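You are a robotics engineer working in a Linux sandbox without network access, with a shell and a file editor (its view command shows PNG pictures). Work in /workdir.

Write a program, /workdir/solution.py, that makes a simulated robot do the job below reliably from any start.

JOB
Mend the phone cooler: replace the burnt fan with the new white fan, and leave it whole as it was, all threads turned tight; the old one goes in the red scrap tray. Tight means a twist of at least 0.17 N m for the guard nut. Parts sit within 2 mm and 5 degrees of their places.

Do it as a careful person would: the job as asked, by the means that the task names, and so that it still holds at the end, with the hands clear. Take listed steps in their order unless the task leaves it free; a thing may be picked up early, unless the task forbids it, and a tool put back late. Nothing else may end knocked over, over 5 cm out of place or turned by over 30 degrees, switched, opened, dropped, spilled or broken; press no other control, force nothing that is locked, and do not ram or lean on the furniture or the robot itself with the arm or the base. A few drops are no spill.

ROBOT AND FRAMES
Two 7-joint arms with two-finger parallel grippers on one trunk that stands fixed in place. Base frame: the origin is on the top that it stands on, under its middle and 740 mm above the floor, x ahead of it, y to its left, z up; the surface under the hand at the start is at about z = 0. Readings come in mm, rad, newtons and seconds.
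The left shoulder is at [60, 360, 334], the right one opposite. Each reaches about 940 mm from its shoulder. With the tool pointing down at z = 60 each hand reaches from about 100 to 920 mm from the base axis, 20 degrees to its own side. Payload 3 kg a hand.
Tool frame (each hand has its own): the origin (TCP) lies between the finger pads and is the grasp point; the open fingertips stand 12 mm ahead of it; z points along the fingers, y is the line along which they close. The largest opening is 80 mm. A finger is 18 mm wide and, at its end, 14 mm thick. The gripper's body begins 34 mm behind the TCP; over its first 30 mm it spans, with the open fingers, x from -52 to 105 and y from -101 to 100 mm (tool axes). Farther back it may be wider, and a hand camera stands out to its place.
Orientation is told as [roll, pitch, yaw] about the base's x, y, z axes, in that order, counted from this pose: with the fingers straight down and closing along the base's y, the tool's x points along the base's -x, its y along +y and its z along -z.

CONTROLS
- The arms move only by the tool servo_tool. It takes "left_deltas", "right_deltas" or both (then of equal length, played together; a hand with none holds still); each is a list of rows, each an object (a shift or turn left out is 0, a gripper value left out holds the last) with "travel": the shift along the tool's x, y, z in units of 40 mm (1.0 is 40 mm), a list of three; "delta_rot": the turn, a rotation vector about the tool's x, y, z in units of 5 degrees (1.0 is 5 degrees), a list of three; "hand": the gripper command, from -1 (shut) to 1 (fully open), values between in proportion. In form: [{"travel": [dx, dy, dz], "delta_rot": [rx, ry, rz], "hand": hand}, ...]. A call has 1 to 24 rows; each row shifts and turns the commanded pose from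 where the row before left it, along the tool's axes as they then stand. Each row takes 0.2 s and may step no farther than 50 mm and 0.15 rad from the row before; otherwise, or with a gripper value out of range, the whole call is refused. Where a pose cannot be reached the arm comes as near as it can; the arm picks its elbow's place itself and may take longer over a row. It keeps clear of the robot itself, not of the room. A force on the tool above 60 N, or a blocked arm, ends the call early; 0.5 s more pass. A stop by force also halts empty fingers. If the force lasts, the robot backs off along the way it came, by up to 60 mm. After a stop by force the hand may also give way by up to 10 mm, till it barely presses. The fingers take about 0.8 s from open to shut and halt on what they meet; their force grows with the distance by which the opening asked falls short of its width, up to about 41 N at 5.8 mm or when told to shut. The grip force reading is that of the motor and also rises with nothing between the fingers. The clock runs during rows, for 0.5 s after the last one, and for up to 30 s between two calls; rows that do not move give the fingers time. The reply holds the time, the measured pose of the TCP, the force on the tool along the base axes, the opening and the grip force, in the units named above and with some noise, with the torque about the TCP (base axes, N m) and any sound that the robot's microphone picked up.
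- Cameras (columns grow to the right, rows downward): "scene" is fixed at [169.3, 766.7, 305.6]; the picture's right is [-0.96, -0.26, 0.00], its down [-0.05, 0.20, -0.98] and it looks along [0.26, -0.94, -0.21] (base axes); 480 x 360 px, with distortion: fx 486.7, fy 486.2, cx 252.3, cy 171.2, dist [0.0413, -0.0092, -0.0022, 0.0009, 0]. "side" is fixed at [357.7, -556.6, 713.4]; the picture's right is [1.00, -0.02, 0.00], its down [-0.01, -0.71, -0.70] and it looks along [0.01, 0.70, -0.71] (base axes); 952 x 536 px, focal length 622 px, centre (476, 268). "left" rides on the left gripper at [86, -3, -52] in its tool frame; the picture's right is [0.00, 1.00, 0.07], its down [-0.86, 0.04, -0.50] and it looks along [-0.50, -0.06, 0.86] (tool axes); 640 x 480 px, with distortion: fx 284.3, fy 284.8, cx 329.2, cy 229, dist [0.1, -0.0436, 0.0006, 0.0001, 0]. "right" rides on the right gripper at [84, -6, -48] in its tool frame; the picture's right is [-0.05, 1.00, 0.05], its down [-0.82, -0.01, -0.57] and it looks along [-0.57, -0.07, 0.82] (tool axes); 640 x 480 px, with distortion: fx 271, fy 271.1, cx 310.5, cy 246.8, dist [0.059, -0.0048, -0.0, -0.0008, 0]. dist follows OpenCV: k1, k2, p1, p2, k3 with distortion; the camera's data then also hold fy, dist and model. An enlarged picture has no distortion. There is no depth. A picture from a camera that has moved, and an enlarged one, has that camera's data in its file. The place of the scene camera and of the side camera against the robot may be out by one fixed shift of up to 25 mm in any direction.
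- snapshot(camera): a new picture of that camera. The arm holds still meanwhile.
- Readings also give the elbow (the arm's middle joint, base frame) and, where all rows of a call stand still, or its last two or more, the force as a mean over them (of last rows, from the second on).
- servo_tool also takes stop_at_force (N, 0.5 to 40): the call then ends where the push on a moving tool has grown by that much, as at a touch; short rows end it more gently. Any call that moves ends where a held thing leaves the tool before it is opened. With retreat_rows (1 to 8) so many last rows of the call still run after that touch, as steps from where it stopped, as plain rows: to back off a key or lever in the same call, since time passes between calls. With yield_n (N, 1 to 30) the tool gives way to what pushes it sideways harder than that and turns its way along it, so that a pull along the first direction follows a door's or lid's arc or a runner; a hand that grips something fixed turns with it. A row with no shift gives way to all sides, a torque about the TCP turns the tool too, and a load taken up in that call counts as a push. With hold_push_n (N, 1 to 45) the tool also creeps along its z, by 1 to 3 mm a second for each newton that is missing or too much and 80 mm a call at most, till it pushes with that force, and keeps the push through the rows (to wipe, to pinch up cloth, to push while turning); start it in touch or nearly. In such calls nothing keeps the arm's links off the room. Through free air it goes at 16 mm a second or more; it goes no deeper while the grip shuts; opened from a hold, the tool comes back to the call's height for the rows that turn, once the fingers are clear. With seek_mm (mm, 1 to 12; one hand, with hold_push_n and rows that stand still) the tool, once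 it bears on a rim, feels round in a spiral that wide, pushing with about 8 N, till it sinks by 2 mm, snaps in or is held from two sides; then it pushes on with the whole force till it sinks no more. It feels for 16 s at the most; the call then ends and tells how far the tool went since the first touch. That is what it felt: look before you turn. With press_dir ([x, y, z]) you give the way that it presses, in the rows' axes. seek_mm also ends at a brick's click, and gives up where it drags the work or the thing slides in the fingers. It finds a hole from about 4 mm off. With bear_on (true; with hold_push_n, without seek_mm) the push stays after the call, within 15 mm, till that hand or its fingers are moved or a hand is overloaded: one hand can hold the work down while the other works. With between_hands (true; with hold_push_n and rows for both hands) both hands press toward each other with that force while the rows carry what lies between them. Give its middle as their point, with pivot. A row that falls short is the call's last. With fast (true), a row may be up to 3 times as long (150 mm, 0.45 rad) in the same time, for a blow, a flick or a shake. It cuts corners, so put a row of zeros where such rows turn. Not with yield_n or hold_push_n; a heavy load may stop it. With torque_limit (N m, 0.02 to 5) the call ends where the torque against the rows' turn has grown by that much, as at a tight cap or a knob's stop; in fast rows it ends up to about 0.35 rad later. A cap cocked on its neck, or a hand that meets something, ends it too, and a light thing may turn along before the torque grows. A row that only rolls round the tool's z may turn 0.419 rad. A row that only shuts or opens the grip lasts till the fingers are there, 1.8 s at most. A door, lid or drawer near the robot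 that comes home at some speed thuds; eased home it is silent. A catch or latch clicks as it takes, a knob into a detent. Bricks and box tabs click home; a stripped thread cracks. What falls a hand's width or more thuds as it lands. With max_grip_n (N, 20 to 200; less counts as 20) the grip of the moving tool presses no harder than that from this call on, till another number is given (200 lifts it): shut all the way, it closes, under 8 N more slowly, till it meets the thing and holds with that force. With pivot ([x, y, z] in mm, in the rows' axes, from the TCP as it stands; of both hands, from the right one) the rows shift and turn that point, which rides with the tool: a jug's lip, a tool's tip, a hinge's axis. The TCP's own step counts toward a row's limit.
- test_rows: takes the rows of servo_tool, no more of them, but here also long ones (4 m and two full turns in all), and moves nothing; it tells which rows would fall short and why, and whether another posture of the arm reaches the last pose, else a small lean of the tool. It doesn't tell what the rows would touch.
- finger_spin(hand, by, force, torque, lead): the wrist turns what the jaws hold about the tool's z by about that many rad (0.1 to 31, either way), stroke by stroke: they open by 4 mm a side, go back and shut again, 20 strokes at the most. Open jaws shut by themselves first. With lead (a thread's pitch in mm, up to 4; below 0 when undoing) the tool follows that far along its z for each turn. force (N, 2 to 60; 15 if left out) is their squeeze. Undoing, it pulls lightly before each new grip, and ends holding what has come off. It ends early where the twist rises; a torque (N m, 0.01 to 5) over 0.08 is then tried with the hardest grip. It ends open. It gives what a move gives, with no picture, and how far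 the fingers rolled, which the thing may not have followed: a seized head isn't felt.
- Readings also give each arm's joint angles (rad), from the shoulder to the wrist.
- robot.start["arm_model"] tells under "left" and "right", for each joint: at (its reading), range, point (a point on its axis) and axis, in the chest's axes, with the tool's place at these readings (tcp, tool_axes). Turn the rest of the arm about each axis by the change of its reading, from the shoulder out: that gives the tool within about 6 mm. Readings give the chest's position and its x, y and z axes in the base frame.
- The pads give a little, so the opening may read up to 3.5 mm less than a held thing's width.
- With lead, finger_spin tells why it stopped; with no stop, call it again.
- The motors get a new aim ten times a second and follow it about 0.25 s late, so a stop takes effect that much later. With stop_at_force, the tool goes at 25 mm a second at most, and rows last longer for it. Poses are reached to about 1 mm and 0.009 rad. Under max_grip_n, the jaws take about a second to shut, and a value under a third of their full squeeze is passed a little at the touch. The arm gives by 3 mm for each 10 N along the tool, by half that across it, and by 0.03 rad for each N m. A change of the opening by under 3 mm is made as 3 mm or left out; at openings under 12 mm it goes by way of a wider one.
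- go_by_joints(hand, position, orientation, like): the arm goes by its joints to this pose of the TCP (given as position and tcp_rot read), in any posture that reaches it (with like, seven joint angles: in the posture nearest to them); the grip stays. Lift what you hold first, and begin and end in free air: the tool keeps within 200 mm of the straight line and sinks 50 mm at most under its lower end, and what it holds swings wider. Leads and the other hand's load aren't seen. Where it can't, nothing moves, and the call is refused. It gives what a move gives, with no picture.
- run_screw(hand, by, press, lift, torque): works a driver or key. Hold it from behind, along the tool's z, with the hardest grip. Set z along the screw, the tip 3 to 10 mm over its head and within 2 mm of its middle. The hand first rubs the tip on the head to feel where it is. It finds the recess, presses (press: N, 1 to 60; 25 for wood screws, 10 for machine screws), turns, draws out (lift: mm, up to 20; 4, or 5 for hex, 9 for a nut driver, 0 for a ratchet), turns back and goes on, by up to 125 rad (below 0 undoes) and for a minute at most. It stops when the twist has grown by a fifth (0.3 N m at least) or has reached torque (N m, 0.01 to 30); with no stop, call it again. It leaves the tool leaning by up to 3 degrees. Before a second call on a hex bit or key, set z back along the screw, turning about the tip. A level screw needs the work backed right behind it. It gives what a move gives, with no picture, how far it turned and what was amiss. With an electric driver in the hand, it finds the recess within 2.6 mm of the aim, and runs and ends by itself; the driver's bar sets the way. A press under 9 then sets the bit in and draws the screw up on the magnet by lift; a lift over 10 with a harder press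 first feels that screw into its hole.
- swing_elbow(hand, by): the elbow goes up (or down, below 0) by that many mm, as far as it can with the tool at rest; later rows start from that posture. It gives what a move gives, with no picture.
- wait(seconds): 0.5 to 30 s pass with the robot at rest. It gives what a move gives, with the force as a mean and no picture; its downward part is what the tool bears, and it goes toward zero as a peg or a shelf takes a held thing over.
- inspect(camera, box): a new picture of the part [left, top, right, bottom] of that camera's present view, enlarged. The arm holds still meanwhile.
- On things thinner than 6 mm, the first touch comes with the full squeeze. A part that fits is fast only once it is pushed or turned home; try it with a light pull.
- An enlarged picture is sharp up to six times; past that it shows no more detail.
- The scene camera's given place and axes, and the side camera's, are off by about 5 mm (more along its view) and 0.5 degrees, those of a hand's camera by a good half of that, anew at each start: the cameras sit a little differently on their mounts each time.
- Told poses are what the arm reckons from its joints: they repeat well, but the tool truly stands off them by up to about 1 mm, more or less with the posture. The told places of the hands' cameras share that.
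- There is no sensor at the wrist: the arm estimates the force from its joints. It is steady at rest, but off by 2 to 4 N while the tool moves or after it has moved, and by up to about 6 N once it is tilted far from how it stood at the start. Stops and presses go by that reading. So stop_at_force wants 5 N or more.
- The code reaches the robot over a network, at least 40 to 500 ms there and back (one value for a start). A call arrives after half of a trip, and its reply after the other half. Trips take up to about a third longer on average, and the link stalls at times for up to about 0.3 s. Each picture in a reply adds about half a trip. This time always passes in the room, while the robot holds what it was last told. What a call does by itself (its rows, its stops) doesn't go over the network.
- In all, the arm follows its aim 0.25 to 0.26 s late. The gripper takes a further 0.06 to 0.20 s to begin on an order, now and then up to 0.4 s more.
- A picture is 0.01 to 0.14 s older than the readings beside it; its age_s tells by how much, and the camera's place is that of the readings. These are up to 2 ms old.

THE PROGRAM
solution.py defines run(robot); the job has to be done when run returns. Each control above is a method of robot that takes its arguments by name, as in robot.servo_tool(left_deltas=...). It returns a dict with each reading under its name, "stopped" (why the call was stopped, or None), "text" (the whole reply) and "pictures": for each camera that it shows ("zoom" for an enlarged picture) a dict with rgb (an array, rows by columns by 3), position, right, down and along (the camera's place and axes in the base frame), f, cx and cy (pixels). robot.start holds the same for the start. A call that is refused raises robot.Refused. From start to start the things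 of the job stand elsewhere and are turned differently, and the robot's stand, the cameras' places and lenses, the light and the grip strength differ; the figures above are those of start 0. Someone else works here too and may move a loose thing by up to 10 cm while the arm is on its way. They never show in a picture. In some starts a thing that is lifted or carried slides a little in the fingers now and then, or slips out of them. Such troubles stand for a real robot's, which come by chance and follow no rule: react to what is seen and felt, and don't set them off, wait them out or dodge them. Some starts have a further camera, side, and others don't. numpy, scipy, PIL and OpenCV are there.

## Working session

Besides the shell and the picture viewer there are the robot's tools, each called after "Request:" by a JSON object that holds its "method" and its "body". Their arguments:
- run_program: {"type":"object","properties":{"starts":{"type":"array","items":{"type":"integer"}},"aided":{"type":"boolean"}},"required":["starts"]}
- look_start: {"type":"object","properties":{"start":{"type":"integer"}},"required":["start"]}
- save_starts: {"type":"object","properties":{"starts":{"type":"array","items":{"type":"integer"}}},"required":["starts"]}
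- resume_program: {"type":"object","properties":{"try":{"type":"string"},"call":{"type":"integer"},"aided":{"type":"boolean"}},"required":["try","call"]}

Start 0 reads:
t: 0.0
left_position: [518.7, 273.4, 353.2]
left_tcp_rot: [-0.001, 0.0, 0.0]
left_ft_force: [0.0, 0.0, 0.0]
left_ft_torque: [0.01, 0.0, 0.0]
left_opening: 80.0
left_gripper_force: 0.0
left_joint angles: [0.075, -0.26, 0.103, 2.299, 0.031, 1.101, 0.161]
left_elbow: [58.0, 352.0, 660.9]
right_position: [566.0, -199.1, 304.0]
right_tcp_rot: [0.0, 0.0, 0.002]
right_ft_force: [0.0, 0.0, 0.0]
right_ft_torque: [0.01, 0.01, 0.01]
right_opening: 80.0
right_gripper_force: 0.1
right_joint angles: [0.216, -0.019, 0.091, 2.168, 0.002, 0.993, 0.305]
right_elbow: [132.1, -335.9, 652.1]
chest position: [-0.1, -0.0, 334.1]
chest axes: [[1.0, 0.0, 0.0], [0.0, 1.0, 0.0], [0.0, 0.0, 1.0]]
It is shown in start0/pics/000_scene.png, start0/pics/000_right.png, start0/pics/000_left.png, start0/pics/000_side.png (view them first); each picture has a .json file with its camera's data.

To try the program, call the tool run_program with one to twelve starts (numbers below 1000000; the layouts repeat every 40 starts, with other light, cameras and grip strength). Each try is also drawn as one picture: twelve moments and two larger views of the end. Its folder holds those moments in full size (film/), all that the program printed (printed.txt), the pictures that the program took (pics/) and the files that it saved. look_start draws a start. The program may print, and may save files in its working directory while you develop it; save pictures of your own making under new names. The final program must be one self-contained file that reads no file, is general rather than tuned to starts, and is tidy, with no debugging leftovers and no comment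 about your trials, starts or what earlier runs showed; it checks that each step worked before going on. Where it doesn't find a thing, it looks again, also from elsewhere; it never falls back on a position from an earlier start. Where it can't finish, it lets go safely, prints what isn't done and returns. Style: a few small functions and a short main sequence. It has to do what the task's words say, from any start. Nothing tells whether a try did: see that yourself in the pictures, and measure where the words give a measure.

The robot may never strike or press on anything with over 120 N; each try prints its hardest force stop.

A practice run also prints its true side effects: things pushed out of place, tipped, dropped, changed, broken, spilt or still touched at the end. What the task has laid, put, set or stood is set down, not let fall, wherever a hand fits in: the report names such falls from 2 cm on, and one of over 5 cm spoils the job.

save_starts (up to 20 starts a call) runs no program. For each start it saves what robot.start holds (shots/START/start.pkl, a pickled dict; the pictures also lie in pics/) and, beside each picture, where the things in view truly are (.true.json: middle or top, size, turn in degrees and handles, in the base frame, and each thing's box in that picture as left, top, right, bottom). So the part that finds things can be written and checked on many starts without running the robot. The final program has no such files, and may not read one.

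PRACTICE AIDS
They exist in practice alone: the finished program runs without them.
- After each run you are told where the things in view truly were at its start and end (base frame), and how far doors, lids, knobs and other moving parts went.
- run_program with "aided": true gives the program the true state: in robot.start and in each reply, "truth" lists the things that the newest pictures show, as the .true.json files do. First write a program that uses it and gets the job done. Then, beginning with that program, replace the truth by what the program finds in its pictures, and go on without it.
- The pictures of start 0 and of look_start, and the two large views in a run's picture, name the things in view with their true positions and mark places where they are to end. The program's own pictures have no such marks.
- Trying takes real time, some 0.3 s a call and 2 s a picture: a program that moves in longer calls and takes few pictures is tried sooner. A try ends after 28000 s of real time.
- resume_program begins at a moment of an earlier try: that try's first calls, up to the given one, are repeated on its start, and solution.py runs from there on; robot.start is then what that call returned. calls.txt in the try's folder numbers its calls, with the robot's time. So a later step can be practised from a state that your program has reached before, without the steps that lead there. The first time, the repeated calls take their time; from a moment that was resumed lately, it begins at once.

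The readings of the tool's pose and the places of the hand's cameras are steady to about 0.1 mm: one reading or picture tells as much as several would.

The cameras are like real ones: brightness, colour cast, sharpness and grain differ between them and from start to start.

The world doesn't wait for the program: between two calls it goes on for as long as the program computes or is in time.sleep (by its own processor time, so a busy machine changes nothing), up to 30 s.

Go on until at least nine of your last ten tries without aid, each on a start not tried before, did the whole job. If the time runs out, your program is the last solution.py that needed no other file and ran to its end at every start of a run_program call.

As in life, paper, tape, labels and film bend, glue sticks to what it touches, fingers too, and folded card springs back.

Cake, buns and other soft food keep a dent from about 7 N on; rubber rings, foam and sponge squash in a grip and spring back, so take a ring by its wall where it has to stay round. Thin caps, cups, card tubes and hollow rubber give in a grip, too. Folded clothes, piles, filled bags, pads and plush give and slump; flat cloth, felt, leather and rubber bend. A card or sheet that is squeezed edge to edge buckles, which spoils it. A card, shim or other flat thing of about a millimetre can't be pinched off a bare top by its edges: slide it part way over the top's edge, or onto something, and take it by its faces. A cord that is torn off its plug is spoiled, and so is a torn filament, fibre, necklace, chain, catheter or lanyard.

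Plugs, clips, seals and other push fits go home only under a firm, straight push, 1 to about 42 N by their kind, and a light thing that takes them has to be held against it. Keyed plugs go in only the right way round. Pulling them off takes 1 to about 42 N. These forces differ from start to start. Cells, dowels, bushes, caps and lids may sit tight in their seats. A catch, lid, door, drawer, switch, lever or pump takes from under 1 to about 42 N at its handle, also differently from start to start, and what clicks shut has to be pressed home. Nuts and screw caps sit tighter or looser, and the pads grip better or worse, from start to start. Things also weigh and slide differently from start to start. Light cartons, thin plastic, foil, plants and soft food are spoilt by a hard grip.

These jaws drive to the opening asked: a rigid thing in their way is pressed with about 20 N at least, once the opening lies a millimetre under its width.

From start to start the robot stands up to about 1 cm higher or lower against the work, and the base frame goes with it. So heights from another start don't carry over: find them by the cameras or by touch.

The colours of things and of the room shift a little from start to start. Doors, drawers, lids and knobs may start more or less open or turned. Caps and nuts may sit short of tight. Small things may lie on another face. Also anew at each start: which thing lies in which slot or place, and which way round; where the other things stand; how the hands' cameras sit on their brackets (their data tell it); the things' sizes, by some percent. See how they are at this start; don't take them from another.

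```bash
cd /workdir; ls -laR . | head -50; cat start0/pics/*.json; nproc; free -g; python3 -c "import cv2, scipy, numpy; print(cv2.__version__, scipy.__version__, numpy.__version__)"
```

```text
.:
total 16
drwxr-xr-x  4 agent agent 4096 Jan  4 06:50 .
drwxr-xr-x 22 root  root  4096 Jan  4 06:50 ..
drwxr-xr-x  2 agent agent 4096 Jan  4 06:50 pics
drwxr-xr-x  3 agent agent 4096 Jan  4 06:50 start0

./pics:
total 8
drwxr-xr-x 2 agent agent 4096 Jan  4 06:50 .
drwxr-xr-x 4 agent agent 4096 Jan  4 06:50 ..

./start0:
total 12
drwxr-xr-x 3 agent agent 4096 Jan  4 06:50 .
drwxr-xr-x 4 agent agent 4096 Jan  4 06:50 ..
drwxr-xr-x 2 agent agent 4096 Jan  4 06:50 pics

./start0/pics:
total 1668
drwxr-xr-x 2 agent agent   4096 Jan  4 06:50 .
drwxr-xr-x 3 agent agent   4096 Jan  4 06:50 ..
-rw-r--r-- 1 agent agent    272 Jan  1  1970 000_left.json
-rw-r--r-- 1 agent agent 389564 Jan  1  1970 000_left.png
-rw-r--r-- 1 agent agent    274 Jan  1  1970 000_right.json
-rw-r--r-- 1 agent agent 331635 Jan  1  1970 000_right.png
-rw-r--r-- 1 agent agent    273 Jan  1  1970 000_scene.json
-rw-r--r-- 1 agent agent 238747 Jan  1  1970 000_scene.png
-rw-r--r-- 1 agent agent    195 Jan  1  1970 000_side.json
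-rw-r--r-- 1 agent agent 714450 Jan  1  1970 000_side.png
{"position": [433.4, 269.7, 405.5], "right": [-0.0039, 0.9977, -0.0687], "down": [0.8639, 0.0379, 0.5024], "along": [0.5038, -0.0573, -0.8619], "f": 284.3, "cx": 329.2, "cy": 229.0, "fy": 284.8, "dist": [0.1, -0.0436, 0.0006, 0.0001, 0], "model": "radial", "age_s": 0.039}{"position": [484.0, -204.6, 351.6], "right": [0.0488, 0.9977, -0.0484], "down": [0.8198, -0.0124, 0.5725], "along": [0.5706, -0.0675, -0.8185], "f": 271.0, "cx": 310.5, "cy": 246.8, "fy": 271.1, "dist": [0.059, -0.0048, -0.0, -0.0008, 0], "model": "radial", "age_s": 0.051}{"position": [169.3, 766.7, 305.6], "right": [-0.9648, -0.263, 0.0], "down": [-0.0549, 0.2014, -0.978], "along": [0.2572, -0.9435, -0.2087], "f": 486.7, "cx": 252.3, "cy": 171.2, "fy": 486.2, "dist": [0.0413, -0.0092, -0.0022, 0.0009, 0], "model": "radial", "age_s": 0.109}{"position": [357.7, -556.6, 713.4], "right": [0.9998, -0.0185, 0.0], "down": [-0.0132, -0.7142, -0.6998], "along": [0.013, 0.6997, -0.7143], "f": 622.0, "cx": 476.0, "cy": 268.0, "age_s": 0.098}2
               total        used        free      shared  buff/cache   available
Mem:               3           0           3           0           0           3
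Swap:              0           0           0
4.12.0 1.16.1 2.3.5
```

View /workdir/start0/pics/000_scene.png

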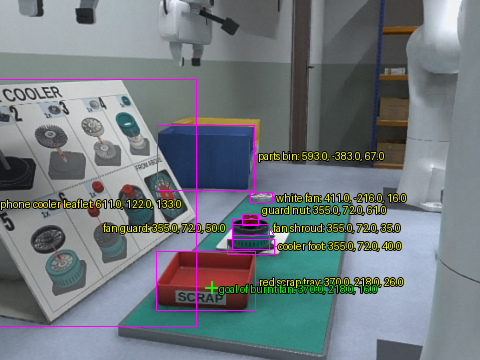

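View /workdir/start0/pics/000_right.png

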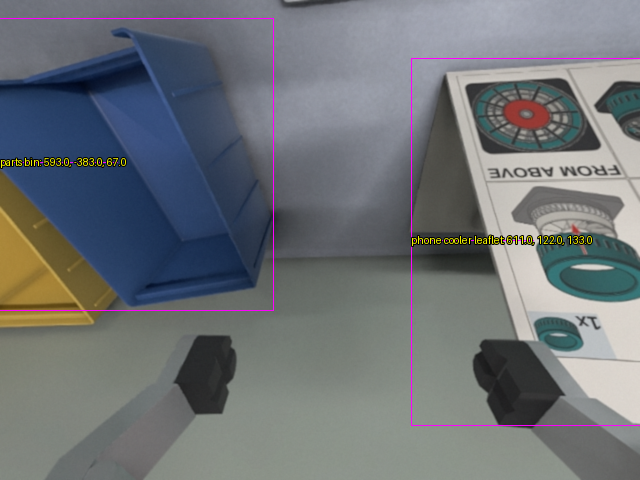

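View /workdir/start0/pics/000_left.png

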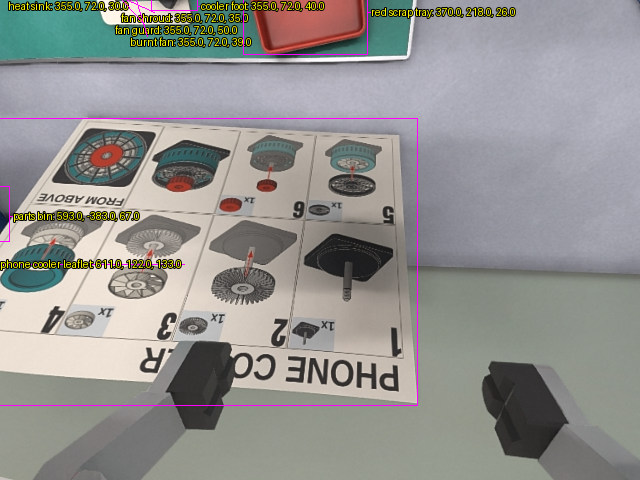

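View /workdir/start0/pics/000_side.png

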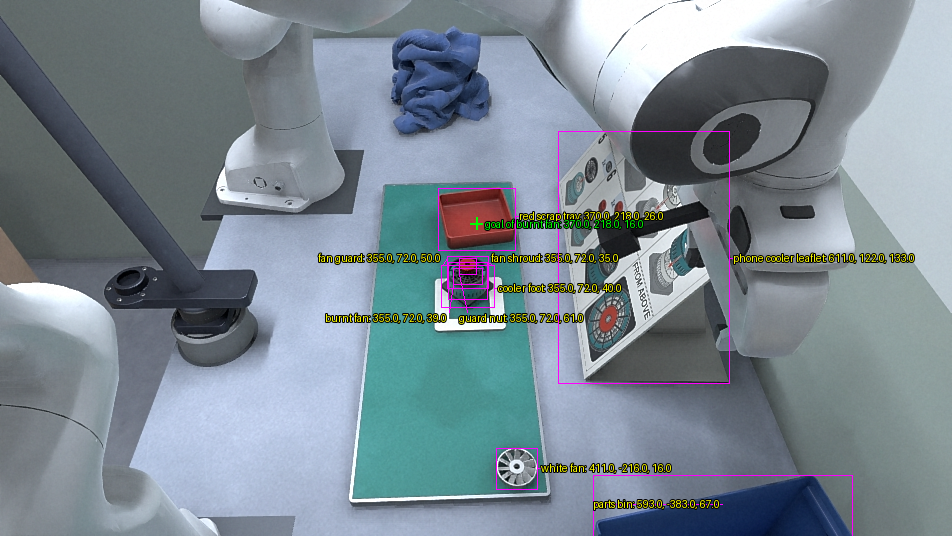

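Request:
{"method": "save_starts", "body": {"starts": [0,1,2,3,4,5,6,7,8,9,10,11,12,13,14,15,16,17,18,19]}}

```text
shots/0: start.pkl, pics/000_scene.true.json, pics/000_right.true.json, pics/000_left.true.json, pics/000_side.true.json
shots/1: start.pkl, pics/000_scene.true.json, pics/000_right.true.json, pics/000_left.true.json, pics/000_side.true.json
shots/2: start.pkl, pics/000_scene.true.json, pics/000_right.true.json, pics/000_left.true.json, pics/000_side.true.json
shots/3: start.pkl, pics/000_scene.true.json, pics/000_right.true.json, pics/000_left.true.json, pics/000_side.true.json
shots/4: start.pkl, pics/000_scene.true.json, pics/000_right.true.json, pics/000_left.true.json, pics/000_side.true.json
shots/5: start.pkl, pics/000_scene.true.json, pics/000_right.true.json, pics/000_left.true.json, pics/000_side.true.json
shots/6: start.pkl, pics/000_scene.true.json, pics/000_right.true.json, pics/000_left.true.json, pics/000_side.true.json
shots/7: start.pkl, pics/000_scene.true.json, pics/000_right.true.json, pics/000_left.true.json, pics/000_side.true.json
shots/8: start.pkl, pics/000_scene.true.json, pics/000_right.true.json, pics/000_left.true.json, pics/000_side.true.json
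shots/9: start.pkl, pics/000_scene.true.json, pics/000_right.true.json, pics/000_left.true.json, pics/000_side.true.json
shots/10: start.pkl, pics/000_scene.true.json, pics/000_right.true.json, pics/000_left.true.json, pics/000_side.true.json
shots/11: start.pkl, pics/000_scene.true.json, pics/000_right.true.json, pics/000_left.true.json, pics/000_side.true.json
shots/12: start.pkl, pics/000_scene.true.json, pics/000_right.true.json, pics/000_left.true.json, pics/000_side.true.json
shots/13: start.pkl, pics/000_scene.true.json, pics/000_right.true.json, pics/000_left.true.json, pics/000_side.true.json
shots/14: start.pkl, pics/000_scene.true.json, pics/000_right.true.json, pics/000_left.true.json, pics/000_side.true.json
shots/15: start.pkl, pics/000_scene.true.json, pics/000_right.true.json, pics/000_left.true.json, pics/000_side.true.json
shots/16: start.pkl, pics/000_scene.true.json, pics/000_right.true.json, pics/000_left.true.json, pics/000_side.true.json
shots/17: start.pkl, pics/000_scene.true.json, pics/000_right.true.json, pics/000_left.true.json, pics/000_side.true.json
shots/18: start.pkl, pics/000_scene.true.json, pics/000_right.true.json, pics/000_left.true.json, pics/000_side.true.json
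shots/19: start.pkl, pics/000_scene.true.json, pics/000_right.true.json, pics/000_left.true.json, pics/000_side.true.json
```

```bash
cd /workdir; ls; ls -R shots/0; cat shots/0/pics/*side.true.json
```

```text
pics
shots
start0
shots/0:
pics
start.pkl

shots/0/pics:
000_left.json
000_left.png
000_left.true.json
000_right.json
000_right.png
000_right.true.json
000_scene.json
000_scene.png
000_scene.true.json
000_side.json
000_side.png
000_side.true.json
{"time_s": 0.0, "things": [{"name": "heat sink", "centre": [355.0, 72.0, 30.0], "size": [50.0, 50.0, 7.0], "yaw": -135.0, "tilt": 0, "foot_top_z": [27.0, 34.0]}, {"name": "white fan", "centre": [411.0, -216.0, 16.0], "size": [47.0, 47.0, 9.0], "yaw": -179.0, "tilt": 0, "foot_top_z": [12.0, 21.0], "box": [496, 448, 537, 489]}, {"name": "fan shroud", "centre": [355.0, 72.0, 35.0], "size": [58.0, 58.0, 23.0], "yaw": -135.0, "tilt": 0, "foot_top_z": [23.0, 46.0], "box": [448, 262, 487, 299]}, {"name": "fan guard", "centre": [355.0, 72.0, 50.0], "size": [58.0, 58.0, 8.0], "yaw": -135.0, "tilt": 0, "foot_top_z": [46.0, 54.0], "box": [447, 256, 488, 288]}, {"name": "guard nut", "centre": [355.0, 72.0, 61.0], "size": [24.0, 24.0, 12.0], "yaw": 134.0, "tilt": 0, "foot_top_z": [55.0, 67.0], "box": [459, 258, 476, 274]}, {"name": "burnt fan", "centre": [355.0, 72.0, 39.0], "size": [47.0, 47.0, 9.0], "yaw": -135.0, "tilt": 0, "foot_top_z": [34.0, 43.0], "box": [453, 268, 482, 284]}, {"name": "red scrap tray", "top": [370.0, 218.0, 16.0], "size": [104.0, 104.0], "yaw": -170.0}, {"name": "parts bin", "centre": [593.0, -383.0, 67.0], "size": [158.0, 223.0, 135.0], "yaw": -79.0, "tilt": 0, "foot_top_z": [0.0, 135.0], "handles": [[486.0, -403.0, 70.0]], "box": [593, 475, 852, 536]}, {"name": "phone cooler leaflet", "centre": [611.0, 122.0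, 133.0], "size": [420.0, 193.0, 265.0], "yaw": -91.0, "tilt": 0, "foot_top_z": [0.0, 265.0], "box": [558, 131, 729, 383]}, {"name": "red scrap tray", "centre": [370.0, 218.0, 26.0], "size": [110.0, 110.0, 28.0], "yaw": -170.0, "tilt": 0, "foot_top_z": [12.0, 40.0], "box": [438, 188, 515, 250]}, {"name": "cooler foot", "centre": [355.0, 72.0, 40.0], "size": [58.0, 58.0, 45.0], "yaw": -135.0, "tilt": 0, "foot_top_z": [17.0, 62.0], "box": [441, 265, 494, 307]}]}
```

Request:
{"method": "save_starts", "body": {"starts": [20,21,22,23,24,25,26,27,28,29,30,31,32,33,34,35,36,37,38,39]}}

```text
shots/20: start.pkl, pics/000_scene.true.json, pics/000_right.true.json, pics/000_left.true.json, pics/000_side.true.json
shots/21: start.pkl, pics/000_scene.true.json, pics/000_right.true.json, pics/000_left.true.json, pics/000_side.true.json
shots/22: start.pkl, pics/000_scene.true.json, pics/000_right.true.json, pics/000_left.true.json, pics/000_side.true.json
shots/23: start.pkl, pics/000_scene.true.json, pics/000_right.true.json, pics/000_left.true.json, pics/000_side.true.json
shots/24: start.pkl, pics/000_scene.true.json, pics/000_right.true.json, pics/000_left.true.json, pics/000_side.true.json
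shots/25: start.pkl, pics/000_scene.true.json, pics/000_right.true.json, pics/000_left.true.json, pics/000_side.true.json
shots/26: start.pkl, pics/000_scene.true.json, pics/000_right.true.json, pics/000_left.true.json, pics/000_side.true.json
shots/27: start.pkl, pics/000_scene.true.json, pics/000_right.true.json, pics/000_left.true.json, pics/000_side.true.json
shots/28: start.pkl, pics/000_scene.true.json, pics/000_right.true.json, pics/000_left.true.json, pics/000_side.true.json
shots/29: start.pkl, pics/000_scene.true.json, pics/000_right.true.json, pics/000_left.true.json, pics/000_side.true.json
shots/30: start.pkl, pics/000_scene.true.json, pics/000_right.true.json, pics/000_left.true.json, pics/000_side.true.json
shots/31: start.pkl, pics/000_scene.true.json, pics/000_right.true.json, pics/000_left.true.json, pics/000_side.true.json
shots/32: start.pkl, pics/000_scene.true.json, pics/000_right.true.json, pics/000_left.true.json, pics/000_side.true.json
shots/33: start.pkl, pics/000_scene.true.json, pics/000_right.true.json, pics/000_left.true.json, pics/000_side.true.json
shots/34: start.pkl, pics/000_scene.true.json, pics/000_right.true.json, pics/000_left.true.json, pics/000_side.true.json
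shots/35: start.pkl, pics/000_scene.true.json, pics/000_right.true.json, pics/000_left.true.json, pics/000_side.true.json
shots/36: start.pkl, pics/000_scene.true.json, pics/000_right.true.json, pics/000_left.true.json, pics/000_side.true.json
shots/37: start.pkl, pics/000_scene.true.json, pics/000_right.true.json, pics/000_left.true.json, pics/000_side.true.json
shots/38: start.pkl, pics/000_scene.true.json, pics/000_right.true.json, pics/000_left.true.json, pics/000_side.true.json
shots/39: start.pkl, pics/000_scene.true.json, pics/000_right.true.json, pics/000_left.true.json, pics/000_side.true.json
```

```bash
cd /workdir; cat > tab.py <<'E'
import json,glob,pickle,sys
for s in range(40):
    th={}
    for f in glob.glob(f'shots/{s}/pics/*.true.json'):
        for t in json.load(open(f))['things']:
            if 'centre' in t: th[t['name']]=t
    try: st=pickle.load(open(f'shots/{s}/start.pkl','rb'))
    except: continue
    print('==',s,list(st['pictures']),st['left_position'],st['right_position'],st['left_tcp_rot'],st['right_tcp_rot'], st['chest position'])
    for n,t in sorted(th.items()):
        print('   ',n,t['centre'],t['size'],t['yaw'],t['tilt'],t['foot_top_z'])
E
python3 tab.py | head -150; python3 -c "
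import pickle
s=pickle.load(open('shots/0/start.pkl','rb'))
for k,v in s.items():
    if k!='pictures': print(k,v)
print({k:v for k,v in s['pictures']['left'].items() if k!='rgb'})"
```

```text
== 0 ['scene', 'right', 'left', 'side'] [518.7, 273.4, 353.2] [566.0, -199.1, 304.0] [-0.001, 0.0, 0.0] [0.0, 0.0, 0.002] [-0.1, -0.0, 334.1]
    burnt fan [355.0, 72.0, 39.0] [47.0, 47.0, 9.0] -135.0 0 [34.0, 43.0]
    cooler foot [355.0, 72.0, 40.0] [58.0, 58.0, 45.0] -135.0 0 [17.0, 62.0]
    fan guard [355.0, 72.0, 50.0] [58.0, 58.0, 8.0] -135.0 0 [46.0, 54.0]
    fan shroud [355.0, 72.0, 35.0] [58.0, 58.0, 23.0] -135.0 0 [23.0, 46.0]
    guard nut [355.0, 72.0, 61.0] [24.0, 24.0, 12.0] 134.0 0 [55.0, 67.0]
    heat sink [355.0, 72.0, 30.0] [50.0, 50.0, 7.0] -135.0 0 [27.0, 34.0]
    parts bin [593.0, -383.0, 67.0] [158.0, 223.0, 135.0] -79.0 0 [0.0, 135.0]
    phone cooler leaflet [611.0, 122.0, 133.0] [420.0, 193.0, 265.0] -91.0 0 [0.0, 265.0]
    red scrap tray [370.0, 218.0, 26.0] [110.0, 110.0, 28.0] -170.0 0 [12.0, 40.0]
    white fan [411.0, -216.0, 16.0] [47.0, 47.0, 9.0] -179.0 0 [12.0, 21.0]
== 1 ['scene', 'right', 'left', 'side'] [491.7, 263.3, 261.7] [458.2, -160.1, 256.0] [0.0, 0.0, 0.0] [0.0, 0.0, 0.002] [0.0, -0.0, 334.2]
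    burnt fan [257.0, 40.0, 34.0] [49.0, 49.0, 9.0] -95.0 0 [29.0, 38.0]
    cooler foot [257.0, 40.0, 35.0] [61.0, 61.0, 47.0] -95.0 0 [11.0, 58.0]
    fan guard [257.0, 40.0, 46.0] [61.0, 61.0, 8.0] -95.0 0 [41.0, 50.0]
    fan shroud [257.0, 40.0, 29.0] [61.0, 61.0, 24.0] -95.0 0 [17.0, 41.0]
    guard nut [257.0, 40.0, 56.0] [25.0, 25.0, 13.0] -95.0 0 [50.0, 62.0]
    heat sink [257.0, 40.0, 25.0] [52.0, 52.0, 7.0] -95.0 0 [22.0, 29.0]
    parts bin [443.0, -417.0, 56.0] [139.0, 240.0, 116.0] -86.0 0 [-1.0, 114.0]
    phone cooler leaflet [513.0, 107.0, 131.0] [420.0, 193.0, 265.0] -95.0 0 [-1.0, 264.0]
    red scrap tray [272.0, 250.0, 25.0] [108.0, 108.0, 28.0] -79.0 0 [11.0, 39.0]
    repair pallet [225.0, 43.0, 8.0] [607.0, 241.0, 18.0] -95.0 0 [-1.0, 16.0]
    white fan [238.0, -175.0, 16.0] [49.0, 49.0, 9.0] 85.0 0 [11.0, 21.0]
== 2 ['scene', 'right', 'left', 'side'] [476.3, 473.9, 322.2] [482.7, -50.5, 262.7] [0.0, 0.0, 0.0] [0.0, 0.0, -0.002] [-0.0, -0.1, 334.2]
stopped None
text t: 0.0
left_position: [518.7, 273.4, 353.2]
left_tcp_rot: [-0.001, 0.0, 0.0]
left_ft_force: [0.0, 0.0, 0.0]
left_ft_torque: [0.01, 0.0, 0.0]
left_opening: 80.0
left_gripper_force: 0.0
left_joint angles: [0.075, -0.26, 0.103, 2.299, 0.031, 1.101, 0.161]
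left_elbow: [58.0, 352.0, 660.9]
right_position: [566.0, -199.1, 304.0]
right_tcp_rot: [0.0, 0.0, 0.002]
right_ft_force: [0.0, 0.0, 0.0]
right_ft_torque: [0.01, 0.01, 0.01]
right_opening: 80.0
right_gripper_force: 0.1
right_joint angles: [0.216, -0.019, 0.091, 2.168, 0.002, 0.993, 0.305]
right_elbow: [132.1, -335.9, 652.1]
chest position: [-0.1, -0.0, 334.1]
chest axes: [[1.0, 0.0, 0.0], [0.0, 1.0, 0.0], [0.0, 0.0, 1.0]]
t 0.0
left_position [518.7, 273.4, 353.2]
left_tcp_rot [-0.001, 0.0, 0.0]
left_ft_force [0.0, 0.0, 0.0]
left_ft_torque [0.01, 0.0, 0.0]
left_opening 80.0
left_gripper_force 0.0
left_joint angles [0.075, -0.26, 0.103, 2.299, 0.031, 1.101, 0.161]
left_elbow [58.0, 352.0, 660.9]
right_position [566.0, -199.1, 304.0]
right_tcp_rot [0.0, 0.0, 0.002]
right_ft_force [0.0, 0.0, 0.0]
right_ft_torque [0.01, 0.01, 0.01]
right_opening 80.0
right_gripper_force 0.1
right_joint angles [0.216, -0.019, 0.091, 2.168, 0.002, 0.993, 0.305]
right_elbow [132.1, -335.9, 652.1]
chest position [-0.1, -0.0, 334.1]
chest axes [[1.0, 0.0, 0.0], [0.0, 1.0, 0.0], [0.0, 0.0, 1.0]]
arm_model {'left': {'at': [0.07557, -0.25953, 0.1035, 2.29912, 0.03124, 1.1006, 0.16127], 'range': [[-2.86234, 2.86234], [-1.72788, 1.72788], [-2.86234, 2.86234], [0.10472, 3.03687], [-2.86234, 2.86234], [-0.57596, 3.12414], [-3.64774, 2.07694]], 'point': [[60.0, 360.0, 0.0], [60.0, 360.0, 0.0], [-20.9, 366.1, 305.5], [57.6, 351.6, 326.5], [431.9, 287.9, 226.2], [431.9, 287.9, 226.2], [518.8, 273.6, 119.2]], 'axis': [[0.0, 0.0, -1.0], [0.0755, 0.9971, 0.0], [0.2559, -0.0194, -0.9665], [0.1747, 0.9843, 0.0265], [-0.8799, 0.144, 0.4528], [0.1608, 0.987, -0.0014], [-0.0001, 0.0014, 1.0]], 'slides': [False, False, False, False, False, False, False], 'tcp': [518.8, 273.4, 19.2], 'tool_axes': [[-1.0, 0.0003, -0.0001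], [0.0003, 1.0, -0.0014], [0.0001, -0.0014, -1.0]]}, 'right': {'at': [0.21607, -0.0199, 0.09146, 2.1684, 0.00244, 0.99239, 0.30473], 'range': [[-2.86234, 2.86234], [-1.72788, 1.72788], [-2.86234, 2.86234], [0.10472, 3.03687], [-2.86234, 2.86234], [-0.57596, 3.12414], [-3.64774, 2.07694]], 'point': [[60.0, -360.0, 0.0], [60.0, -360.0, 0.0], [53.9, -361.3, 316.0], [132.5, -336.4, 317.6], [482.1, -225.6, 177.0], [482.1, -225.6, 177.0], [566.0, -199.0, 70.0]], 'axis': [[0.0, 0.0, 1.0], [-0.2144, 0.9767, 0.0], [-0.0194, -0.0043, 0.9998], [-0.3027, 0.9531, -0.0018], [0.7986, 0.2526, -0.5462], [-0.3015, 0.9535, 0.0002], [0.0004, 0.0004, -1.0]], 'slides': [False, False, False, False, False, False, False], 'tcp': [566.1, -199.0, -30.0], 'tool_axes': [[-1.0, -0.0014, -0.0004], [-0.0014, 1.0, 0.0004], [0.0004, 0.0004, -1.0]]}}
{'position': array([433.4, 269.7, 405.5]), 'right': array([-0.0039,  0.9977, -0.0687]), 'down': array([0.8639, 0.0379, 0.5024]), 'along': array([ 0.5038, -0.0573, -0.8619]), 'f': 284.3, 'cx': 329.2, 'cy': 229.0, 'fy': 284.8, 'dist': array([ 0.1   , -0.0436,  0.0006,  0.0001,  0.    ]), 'model': 'radial', 'age_s': 0.039}Traceback (most recent call last):
  File "/workdir/tab.py", line 11, in <module>
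    print('   ',n,t['centre'],t['size'],t['yaw'],t['tilt'],t['foot_top_z'])
                              ~^^^^^^^^
KeyError: 'size'
```

```bash
cd /workdir; cat > tab.py <<'E'
import json,glob,pickle,sys
names=set()
for s in range(40):
    th={}
    for f in glob.glob(f'shots/{s}/pics/*.true.json'):
        for t in json.load(open(f))['things']:
            if 'centre' in t and 'size' in t: th[t['name']]=t
            elif 'top' not in t: names.add(json.dumps(t))
    st=pickle.load(open(f'shots/{s}/start.pkl','rb'))
    g=lambda n:(f"{[int(v) for v in th[n]['centre'][:2]]} y{int(th[n]['yaw'])} z{[int(v) for v in th[n]['foot_top_z']]}" if n in th else '-')
    print(s,len(st['pictures']),'foot',g('cooler foot'),th.get('cooler foot',{}).get('size',[0])[0],'nut',g('guard nut').split('] ')[-1],'W',g('white fan'),th.get('white fan',{}).get('tilt'),'tray',g('red scrap tray'),'leaf',g('phone cooler leaflet').split(' z')[0], [n for n in th if n not in ('burnt fan','cooler foot','fan guard','fan shroud','guard nut','heat sink','parts bin','phone cooler leaflet','red scrap tray','repair pallet','white fan')])
print(list(names)[:5])
E
python3 tab.py
```

```text
0 4 foot [355, 72] y-135 z[17, 62] 58.0 nut y134 z[55, 67] W [411, -216] y-179 z[12, 21] 0 tray [370, 218] y-170 z[12, 40] leaf [611, 122] y-91 []
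1 4 foot [257, 40] y-95 z[11, 58] 61.0 nut y-95 z[50, 62] W [238, -175] y85 z[11, 21] 0 tray [272, 250] y-79 z[11, 39] leaf [513, 107] y-95 []
2 4 foot [369, 161] y-85 z[7, 55] 61.0 nut y-25 z[47, 60] W [290, -269] y126 z[7, 17] 0 tray [419, 258] y70 z[7, 33] leaf [605, 37] y-91 []
3 4 foot [328, 1] y-90 z[8, 54] 60.0 nut y-90 z[46, 58] W [323, -188] y-72 z[8, 17] 0 tray [321, 216] y-14 z[8, 35] leaf [580, 92] y-86 []
4 4 foot - 0 nut y-174 z[38, 49] W [356, -173] y151 z[3, 11] 0 tray [331, 196] y96 z[3, 29] leaf [541, 80] y-79 []
5 4 foot - 0 nut y-88 z[41, 53] W [291, -233] y-159 z[2, 12] 0 tray [298, 255] y89 z[2, 30] leaf [510, 29] y-96 []
6 4 foot [327, 9] y-89 z[5, 47] 54.0 nut y60 z[40, 51] W [347, -175] y119 z[5, 13] 0 tray [325, 191] y81 z[5, 35] leaf [533, 2] y-88 []
7 4 foot [361, -22] y-83 z[9, 52] 55.0 nut y7 z[44, 56] W [390, -176] y-93 z[9, 17] 0 tray [352, 183] y97 z[9, 38] leaf [594, -67] y-81 []
8 4 foot [335, 2] y-91 z[2, 48] 59.0 nut y-91 z[40, 52] W [359, -208] y176 z[2, 11] 0 tray [356, 187] y-88 z[2, 31] leaf [577, -47] y-92 []
9 4 foot [283, 131] y-102 z[10, 57] 61.0 nut y-102 z[49, 61] W [296, -237] y-10 z[10, 19] 0 tray [340, 256] y89 z[10, 38] leaf [565, 79] y-92 []
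10 4 foot [314, 279] y-33 z[9, 56] 62.0 nut y-122 z[49, 61] W [412, -104] y149 z[9, 18] 0 tray [338, 410] y-2 z[9, 37] leaf [565, 237] y-92 []
11 4 foot [356, -3] y-92 z[6, 53] 61.0 nut y-92 z[45, 57] W [381, -188] y6 z[6, 16] 0 tray [385, 208] y173 z[6, 32] leaf [608, -25] y-90 []
12 4 foot - 0 nut y-60 z[50, 66] W [373, -158] y-21 z[11, 20] 0 tray [360, 239] y94 z[11, 39] leaf [590, 86] y-87 []
13 4 foot [277, -29] y-93 z[3, 49] 58.0 nut y-104 z[41, 53] W [275, -242] y160 z[3, 12] 0 tray [305, 178] y179 z[3, 29] leaf [495, -93] y-87 []
14 4 foot [292, 153] y-88 z[1, 44] 55.0 nut y-89 z[38, 50] W [321, -31] y5 z[1, 10] 0 tray [286, 353] y2 z[1, 27] leaf [524, 262] y-81 []
15 4 foot [356, 100] y-92 z[9, 57] 62.0 nut y-92 z[48, 61] W [359, -81] y-48 z[9, 19] 0 tray [376, 349] y75 z[9, 36] leaf [597, 164] y-84 []
16 4 foot [292, -22] y-93 z[8, 54] 59.0 nut y-93 z[46, 58] W [272, -213] y163 z[8, 17] 0 tray [307, 174] y-8 z[8, 36] leaf [529, -29] y-89 []
17 4 foot [326, 46] y-86 z[10, 54] 57.0 nut y102 z[46, 58] W [329, -156] y-82 z[10, 19] 0 tray [341, 238] y-6 z[10, 39] leaf [559, 86] y-83 []
18 4 foot [370, 54] y-95 z[4, 51] 60.0 nut y-95 z[42, 55] W [372, -137] y2 z[4, 13] 0 tray [393, 256] y100 z[4, 33] leaf [577, -37] y-94 []
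19 4 foot [343, 24] y-92 z[11, 54] 56.0 nut y-177 z[47, 59] W [324, -169] y-103 z[11, 20] 0 tray [363, 211] y78 z[11, 39] leaf [594, 12] y-89 []
20 4 foot [326, -35] y-92 z[7, 51] 57.0 nut y-92 z[43, 54] W [312, -214] y-174 z[7, 15] 0 tray [335, 163] y90 z[7, 35] leaf [573, -17] y-88 []
21 4 foot [347, -20] y-88 z[12, 59] 61.0 nut y124 z[52, 65] W [354, -233] y-56 z[12, 21] 0 tray [349, 199] y126 z[12, 41] leaf [568, 73] y-91 []
22 4 foot [357, 4] y-85 z[3, 47] 57.0 nut y-85 z[39, 51] W [372, -168] y124 z[3, 12] 0 tray [358, 194] y101 z[3, 30] leaf [575, 108] y-80 []
23 4 foot [328, -29] y-97 z[9, 55] 60.0 nut y106 z[48, 61] W [317, -204] y-166 z[9, 18] 0 tray [361, 168] y-66 z[9, 38] leaf [600, 61] y-93 []
24 4 foot - 0 nut y-113 z[41, 53] W [364, -117] y89 z[3, 12] 0 tray [326, 305] y-172 z[3, 30] leaf [556, 204] y-90 []
25 4 foot [322, 5] y-85 z[8, 56] 62.0 nut y-17 z[49, 62] W [354, -183] y79 z[8, 18] 0 tray [309, 212] y139 z[8, 36] leaf [551, 17] y-92 []
26 4 foot [300, 82] y-96 z[10, 54] 57.0 nut y-96 z[46, 57] W [299, -98] y59 z[10, 18] 0 tray [321, 301] y98 z[10, 38] leaf [514, 37] y-94 []
27 4 foot - 0 nut y-94 z[43, 55] W [304, -194] y-140 z[7, 16] 0 tray [359, 205] y79 z[7, 36] leaf [520, -80] y-95 []
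28 4 foot [357, -64] y-97 z[6, 49] 56.0 nut y63 z[42, 54] W [353, -260] y84 z[6, 14] 0 tray [403, 148] y74 z[6, 32] leaf [559, -105] y-100 []
29 4 foot [335, 92] y-94 z[12, 59] 60.0 nut y161 z[52, 65] W [314, -125] y157 z[12, 21] 0 tray [363, 301] y83 z[12, 38] leaf [593, 134] y-94 []
30 4 foot [345, 11] y-97 z[12, 59] 60.0 nut y-97 z[50, 62] W [322, -210] y-83 z[12, 21] 0 tray [392, 214] y90 z[12, 38] leaf [597, 94] y-89 []
31 4 foot [268, -16] y-92 z[9, 55] 59.0 nut y-97 z[47, 59] W [268, -195] y-97 z[9, 18] 0 tray [305, 202] y89 z[9, 37] leaf [505, -21] y-84 []
32 4 foot [366, 35] y-96 z[3, 46] 55.0 nut y-96 z[39, 50] W [364, -159] y150 z[3, 12] 0 tray [379, 245] y100 z[3, 33] leaf [596, 5] y-86 []
33 4 foot [362, 4] y-85 z[4, 48] 57.0 nut y83 z[41, 52] W [389, -202] y12 z[4, 13] 0 tray [348, 217] y-107 z[4, 31] leaf [603, 78] y-86 []
34 4 foot [344, 88] y-92 z[11, 53] 55.0 nut y-132 z[46, 58] W [349, -115] y91 z[11, 19] 0 tray [372, 264] y0 z[11, 37] leaf [579, 62] y-96 []
35 4 foot [350, 175] y-90 z[6, 52] 60.0 nut y-90 z[44, 56] W [340, -253] y-107 z[6, 15] 0 tray [402, 278] y78 z[6, 33] leaf [638, 77] y-95 []
36 4 foot [258, 47] y-96 z[9, 55] 59.0 nut y151 z[47, 59] W [262, -144] y-131 z[9, 18] 0 tray [283, 262] y58 z[9, 38] leaf [466, -5] y-98 []
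37 4 foot [296, 12] y-91 z[3, 44] 54.0 nut y53 z[38, 49] W [303, -165] y153 z[3, 11] 0 tray [324, 218] y86 z[3, 33] leaf [541, 66] y-83 []
38 4 foot [321, 42] y-85 z[12, 59] 60.0 nut y68 z[52, 64] W [332, -201] y129 z[12, 21] 0 tray [316, 240] y-7 z[12, 41] leaf [525, 144] y-83 []
39 4 foot [331, 40] y-94 z[11, 55] 56.0 nut y-175 z[49, 60] W [322, -165] y-64 z[11, 20] 0 tray [363, 242] y90 z[11, 39] leaf [557, 12] y-99 []
['{"name": "blue t-shirt", "centre": [322.0, 601.0, 37.0], "corners": [[236.0, 675.0, -3.0], [251.0, 458.0, 1.0], [429.0, 526.0, 4.0], [388.0, 674.0, 55.0]], "top_z": 138.0, "own_corners": [[229.0, 596.0, -3.0], [333.0, 619.0, -5.0], [237.0, 479.0, 6.0], [257.0, 663.0, -5.0]], "lies_open": 0.12, "neck": [430.0, 566.0, -2.0]}', '{"name": "blue t-shirt", "centre": [306.0, 687.0, 42.0], "corners": [[224.0, 767.0, 1.0], [226.0, 549.0, 5.0], [407.0, 606.0, 8.0], [376.0, 756.0, 60.0]], "top_z": 142.0, "own_corners": [[212.0, 689.0, 1.0], [318.0, 704.0, -1.0], [214.0, 571.0, 10.0], [244.0, 753.0, -1.0]], "lies_open": 0.12, "neck": [412.0, 645.0, 2.0], "box": [25, 86, 76, 168]}', '{"name": "blue t-shirt", "centre": [306.0, 687.0, 42.0], "corners": [[224.0, 767.0, 1.0], [226.0, 549.0, 5.0], [407.0, 606.0, 8.0], [376.0, 756.0, 60.0]], "top_z": 142.0, "own_corners": [[212.0, 689.0, 1.0], [318.0, 704.0, -1.0], [214.0, 571.0, 10.0], [244.0, 753.0, -1.0]], "lies_open": 0.12, "neck": [412.0, 645.0, 2.0]}', '{"name": "blue t-shirt", "centre": [362.0, 634.0, 37.0], "corners": [[280.0, 713.0, -4.0], [283.0, 496.0, 1.0], [464.0, 554.0, 3.0], [432.0, 704.0, 55.0]], "top_z": 138.0, "own_corners": [[268.0, 635.0, -4.0], [374.0, 651.0, -5.0], [271.0, 517.0, 6.0], [300.0, 700.0, -6.0]], "lies_open": 0.12, "neck": [468.0, 593.0, -2.0], "box": [554, 17, 640, 117]}', '{"name": "blue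 t-shirt", "centre": [259.0, 613.0, 41.0], "corners": [[172.0, 686.0, 0.0], [189.0, 470.0, 5.0], [366.0, 538.0, 7.0], [325.0, 686.0, 59.0]], "top_z": 142.0, "own_corners": [[165.0, 608.0, 0.0], [270.0, 630.0, -1.0], [175.0, 490.0, 10.0], [193.0, 674.0, -2.0]], "lies_open": 0.12, "neck": [367.0, 578.0, 2.0], "box": [443, -4, 647, 78]}']
```

```bash
cd /workdir; cat > mont.py <<'E'
import sys
from PIL import Image, ImageDraw
def mont(files,out,cols,w,labels=None):
    ims=[Image.open(f).convert('RGB') if isinstance(f,str) else f for f in files]
    h=max(int(i.height*w/i.width) for i in ims)
    rows=(len(ims)+cols-1)//cols
    M=Image.new('RGB',(cols*w,rows*h))
    for k,i in enumerate(ims):
        j=i.resize((w,int(i.height*w/i.width)),Image.LANCZOS)
        d=ImageDraw.Draw(j); d.text((3,3),labels[k] if labels else (files[k][-28:] if isinstance(files[k],str) else str(k)),fill=(255,255,0))
        M.paste(j,((k%cols)*w,(k//cols)*h))
    M.save(out)
if __name__=='__main__':
    mont(sys.argv[4:],sys.argv[1],int(sys.argv[2]),int(sys.argv[3]))
E
mkdir -p v; python3 mont.py v/m1.png 3 634 shots/{1,2,3,4,5,6,7,8,9,10,11,12}/pics/000_side.png
```

```text
(no output)
```

View /workdir/v/m1.png

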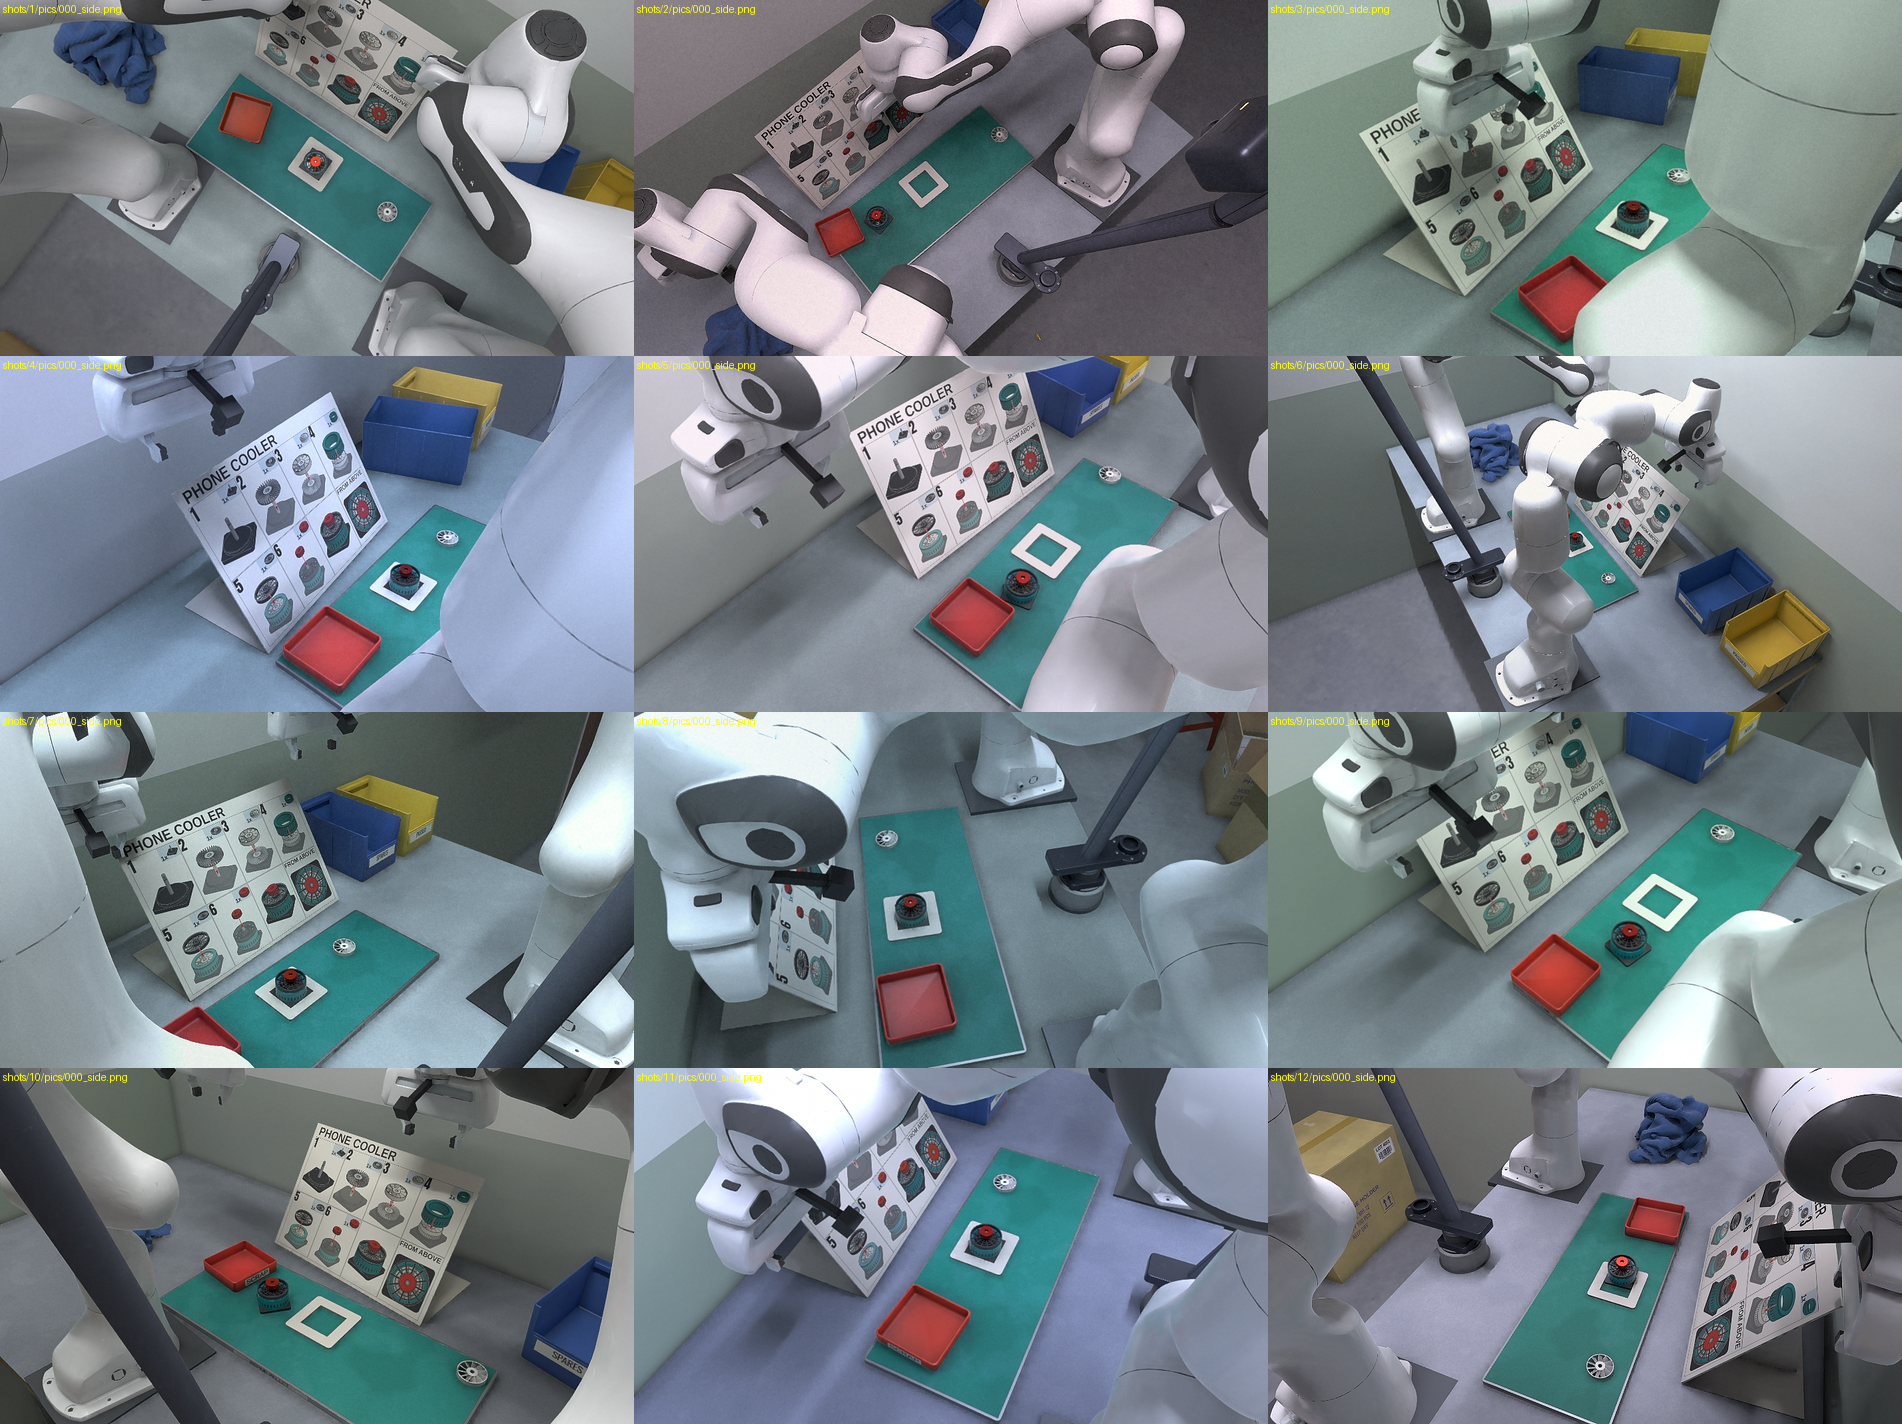

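Request:
{"method": "look_start", "body": {"start": 9}}

```text
t: 0.0
left_position: [443.0, 341.9, 313.2]
left_tcp_rot: [0.0, 0.0, 0.002]
left_ft_force: [0.0, 0.0, 0.0]
left_ft_torque: [-0.01, 0.0, 0.0]
left_opening: 80.0
left_gripper_force: 0.1
left_joint angles: [0.0, -0.485, 0.045, 2.609, 0.026, 1.018, 0.028]
left_elbow: [-14.9, 356.2, 652.2]
right_position: [565.0, -71.8, 287.8]
right_tcp_rot: [0.0, 0.0, 0.001]
right_ft_force: [-0.1, 0.0, 0.0]
right_ft_torque: [0.0, -0.02, 0.0]
right_opening: 80.0
right_gripper_force: 0.1
right_joint angles: [0.428, 0.143, 0.093, 2.005, -0.016, 0.993, 0.527]
right_elbow: [171.8, -300.9, 635.0]
chest position: [0.1, -0.0, 334.0]
chest axes: [[1.0, 0.0004, 0.0], [-0.0004, 1.0, 0.0], [0.0, 0.0, 1.0]]
pictures: runs/003_start9/pics/000_scene.png, runs/003_start9/pics/000_right.png, runs/003_start9/pics/000_left.png, runs/003_start9/pics/000_side.png
```

Request:
{"method": "look_start", "body": {"start": 12}}

```text
t: 0.0
left_position: [542.1, 397.2, 268.8]
left_tcp_rot: [0.0, -0.002, -0.002]
left_ft_force: [0.0, 0.0, 0.0]
left_ft_torque: [0.0, 0.0, 0.0]
left_opening: 79.9
left_gripper_force: 0.1
left_joint angles: [-0.086, -0.112, 0.009, 2.374, 0.0, 0.878, -0.079]
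left_elbow: [107.0, 363.1, 657.1]
right_position: [648.6, -152.8, 296.2]
right_tcp_rot: [0.002, -0.002, 0.0]
right_ft_force: [0.0, 0.0, -0.1]
right_ft_torque: [-0.02, -0.02, 0.0]
right_opening: 79.9
right_gripper_force: 0.2
right_joint angles: [0.281, 0.257, 0.063, 1.824, -0.017, 1.058, 0.351]
right_elbow: [212.0, -310.9, 618.8]
chest position: [-0.0, -0.1, 333.9]
chest axes: [[1.0, 0.0, 0.0], [0.0, 1.0, 0.0], [0.0, 0.0, 1.0]]
pictures: runs/004_start12/pics/000_scene.png, runs/004_start12/pics/000_right.png, runs/004_start12/pics/000_left.png, runs/004_start12/pics/000_side.png
```

```bash
cd /workdir; cat > crops.py <<'E'
import json,glob
from PIL import Image
from mont import mont
ims=[];lab=[]
for s in range(40):
    for cam in ('side','scene'):
        th={t['name']:t for t in json.load(open(f'shots/{s}/pics/000_{cam}.true.json'))['things'] if 'box' in t}
        if 'fan guard' in th:
            b=th['fan guard']['box'];cx=(b[0]+b[2])/2;cy=(b[1]+b[3])/2+8;r=(b[2]-b[0])*1.3
            ims.append(Image.open(f'shots/{s}/pics/000_{cam}.png').convert('RGB').crop((int(cx-r),int(cy-r),int(cx+r),int(cy+r))));lab.append(f"{s} {cam} tilt{th['fan guard']['tilt']}")
            break
mont(ims,'v/m2.png',8,230,lab)
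E
python3 crops.py
```

```text
(no output)
```

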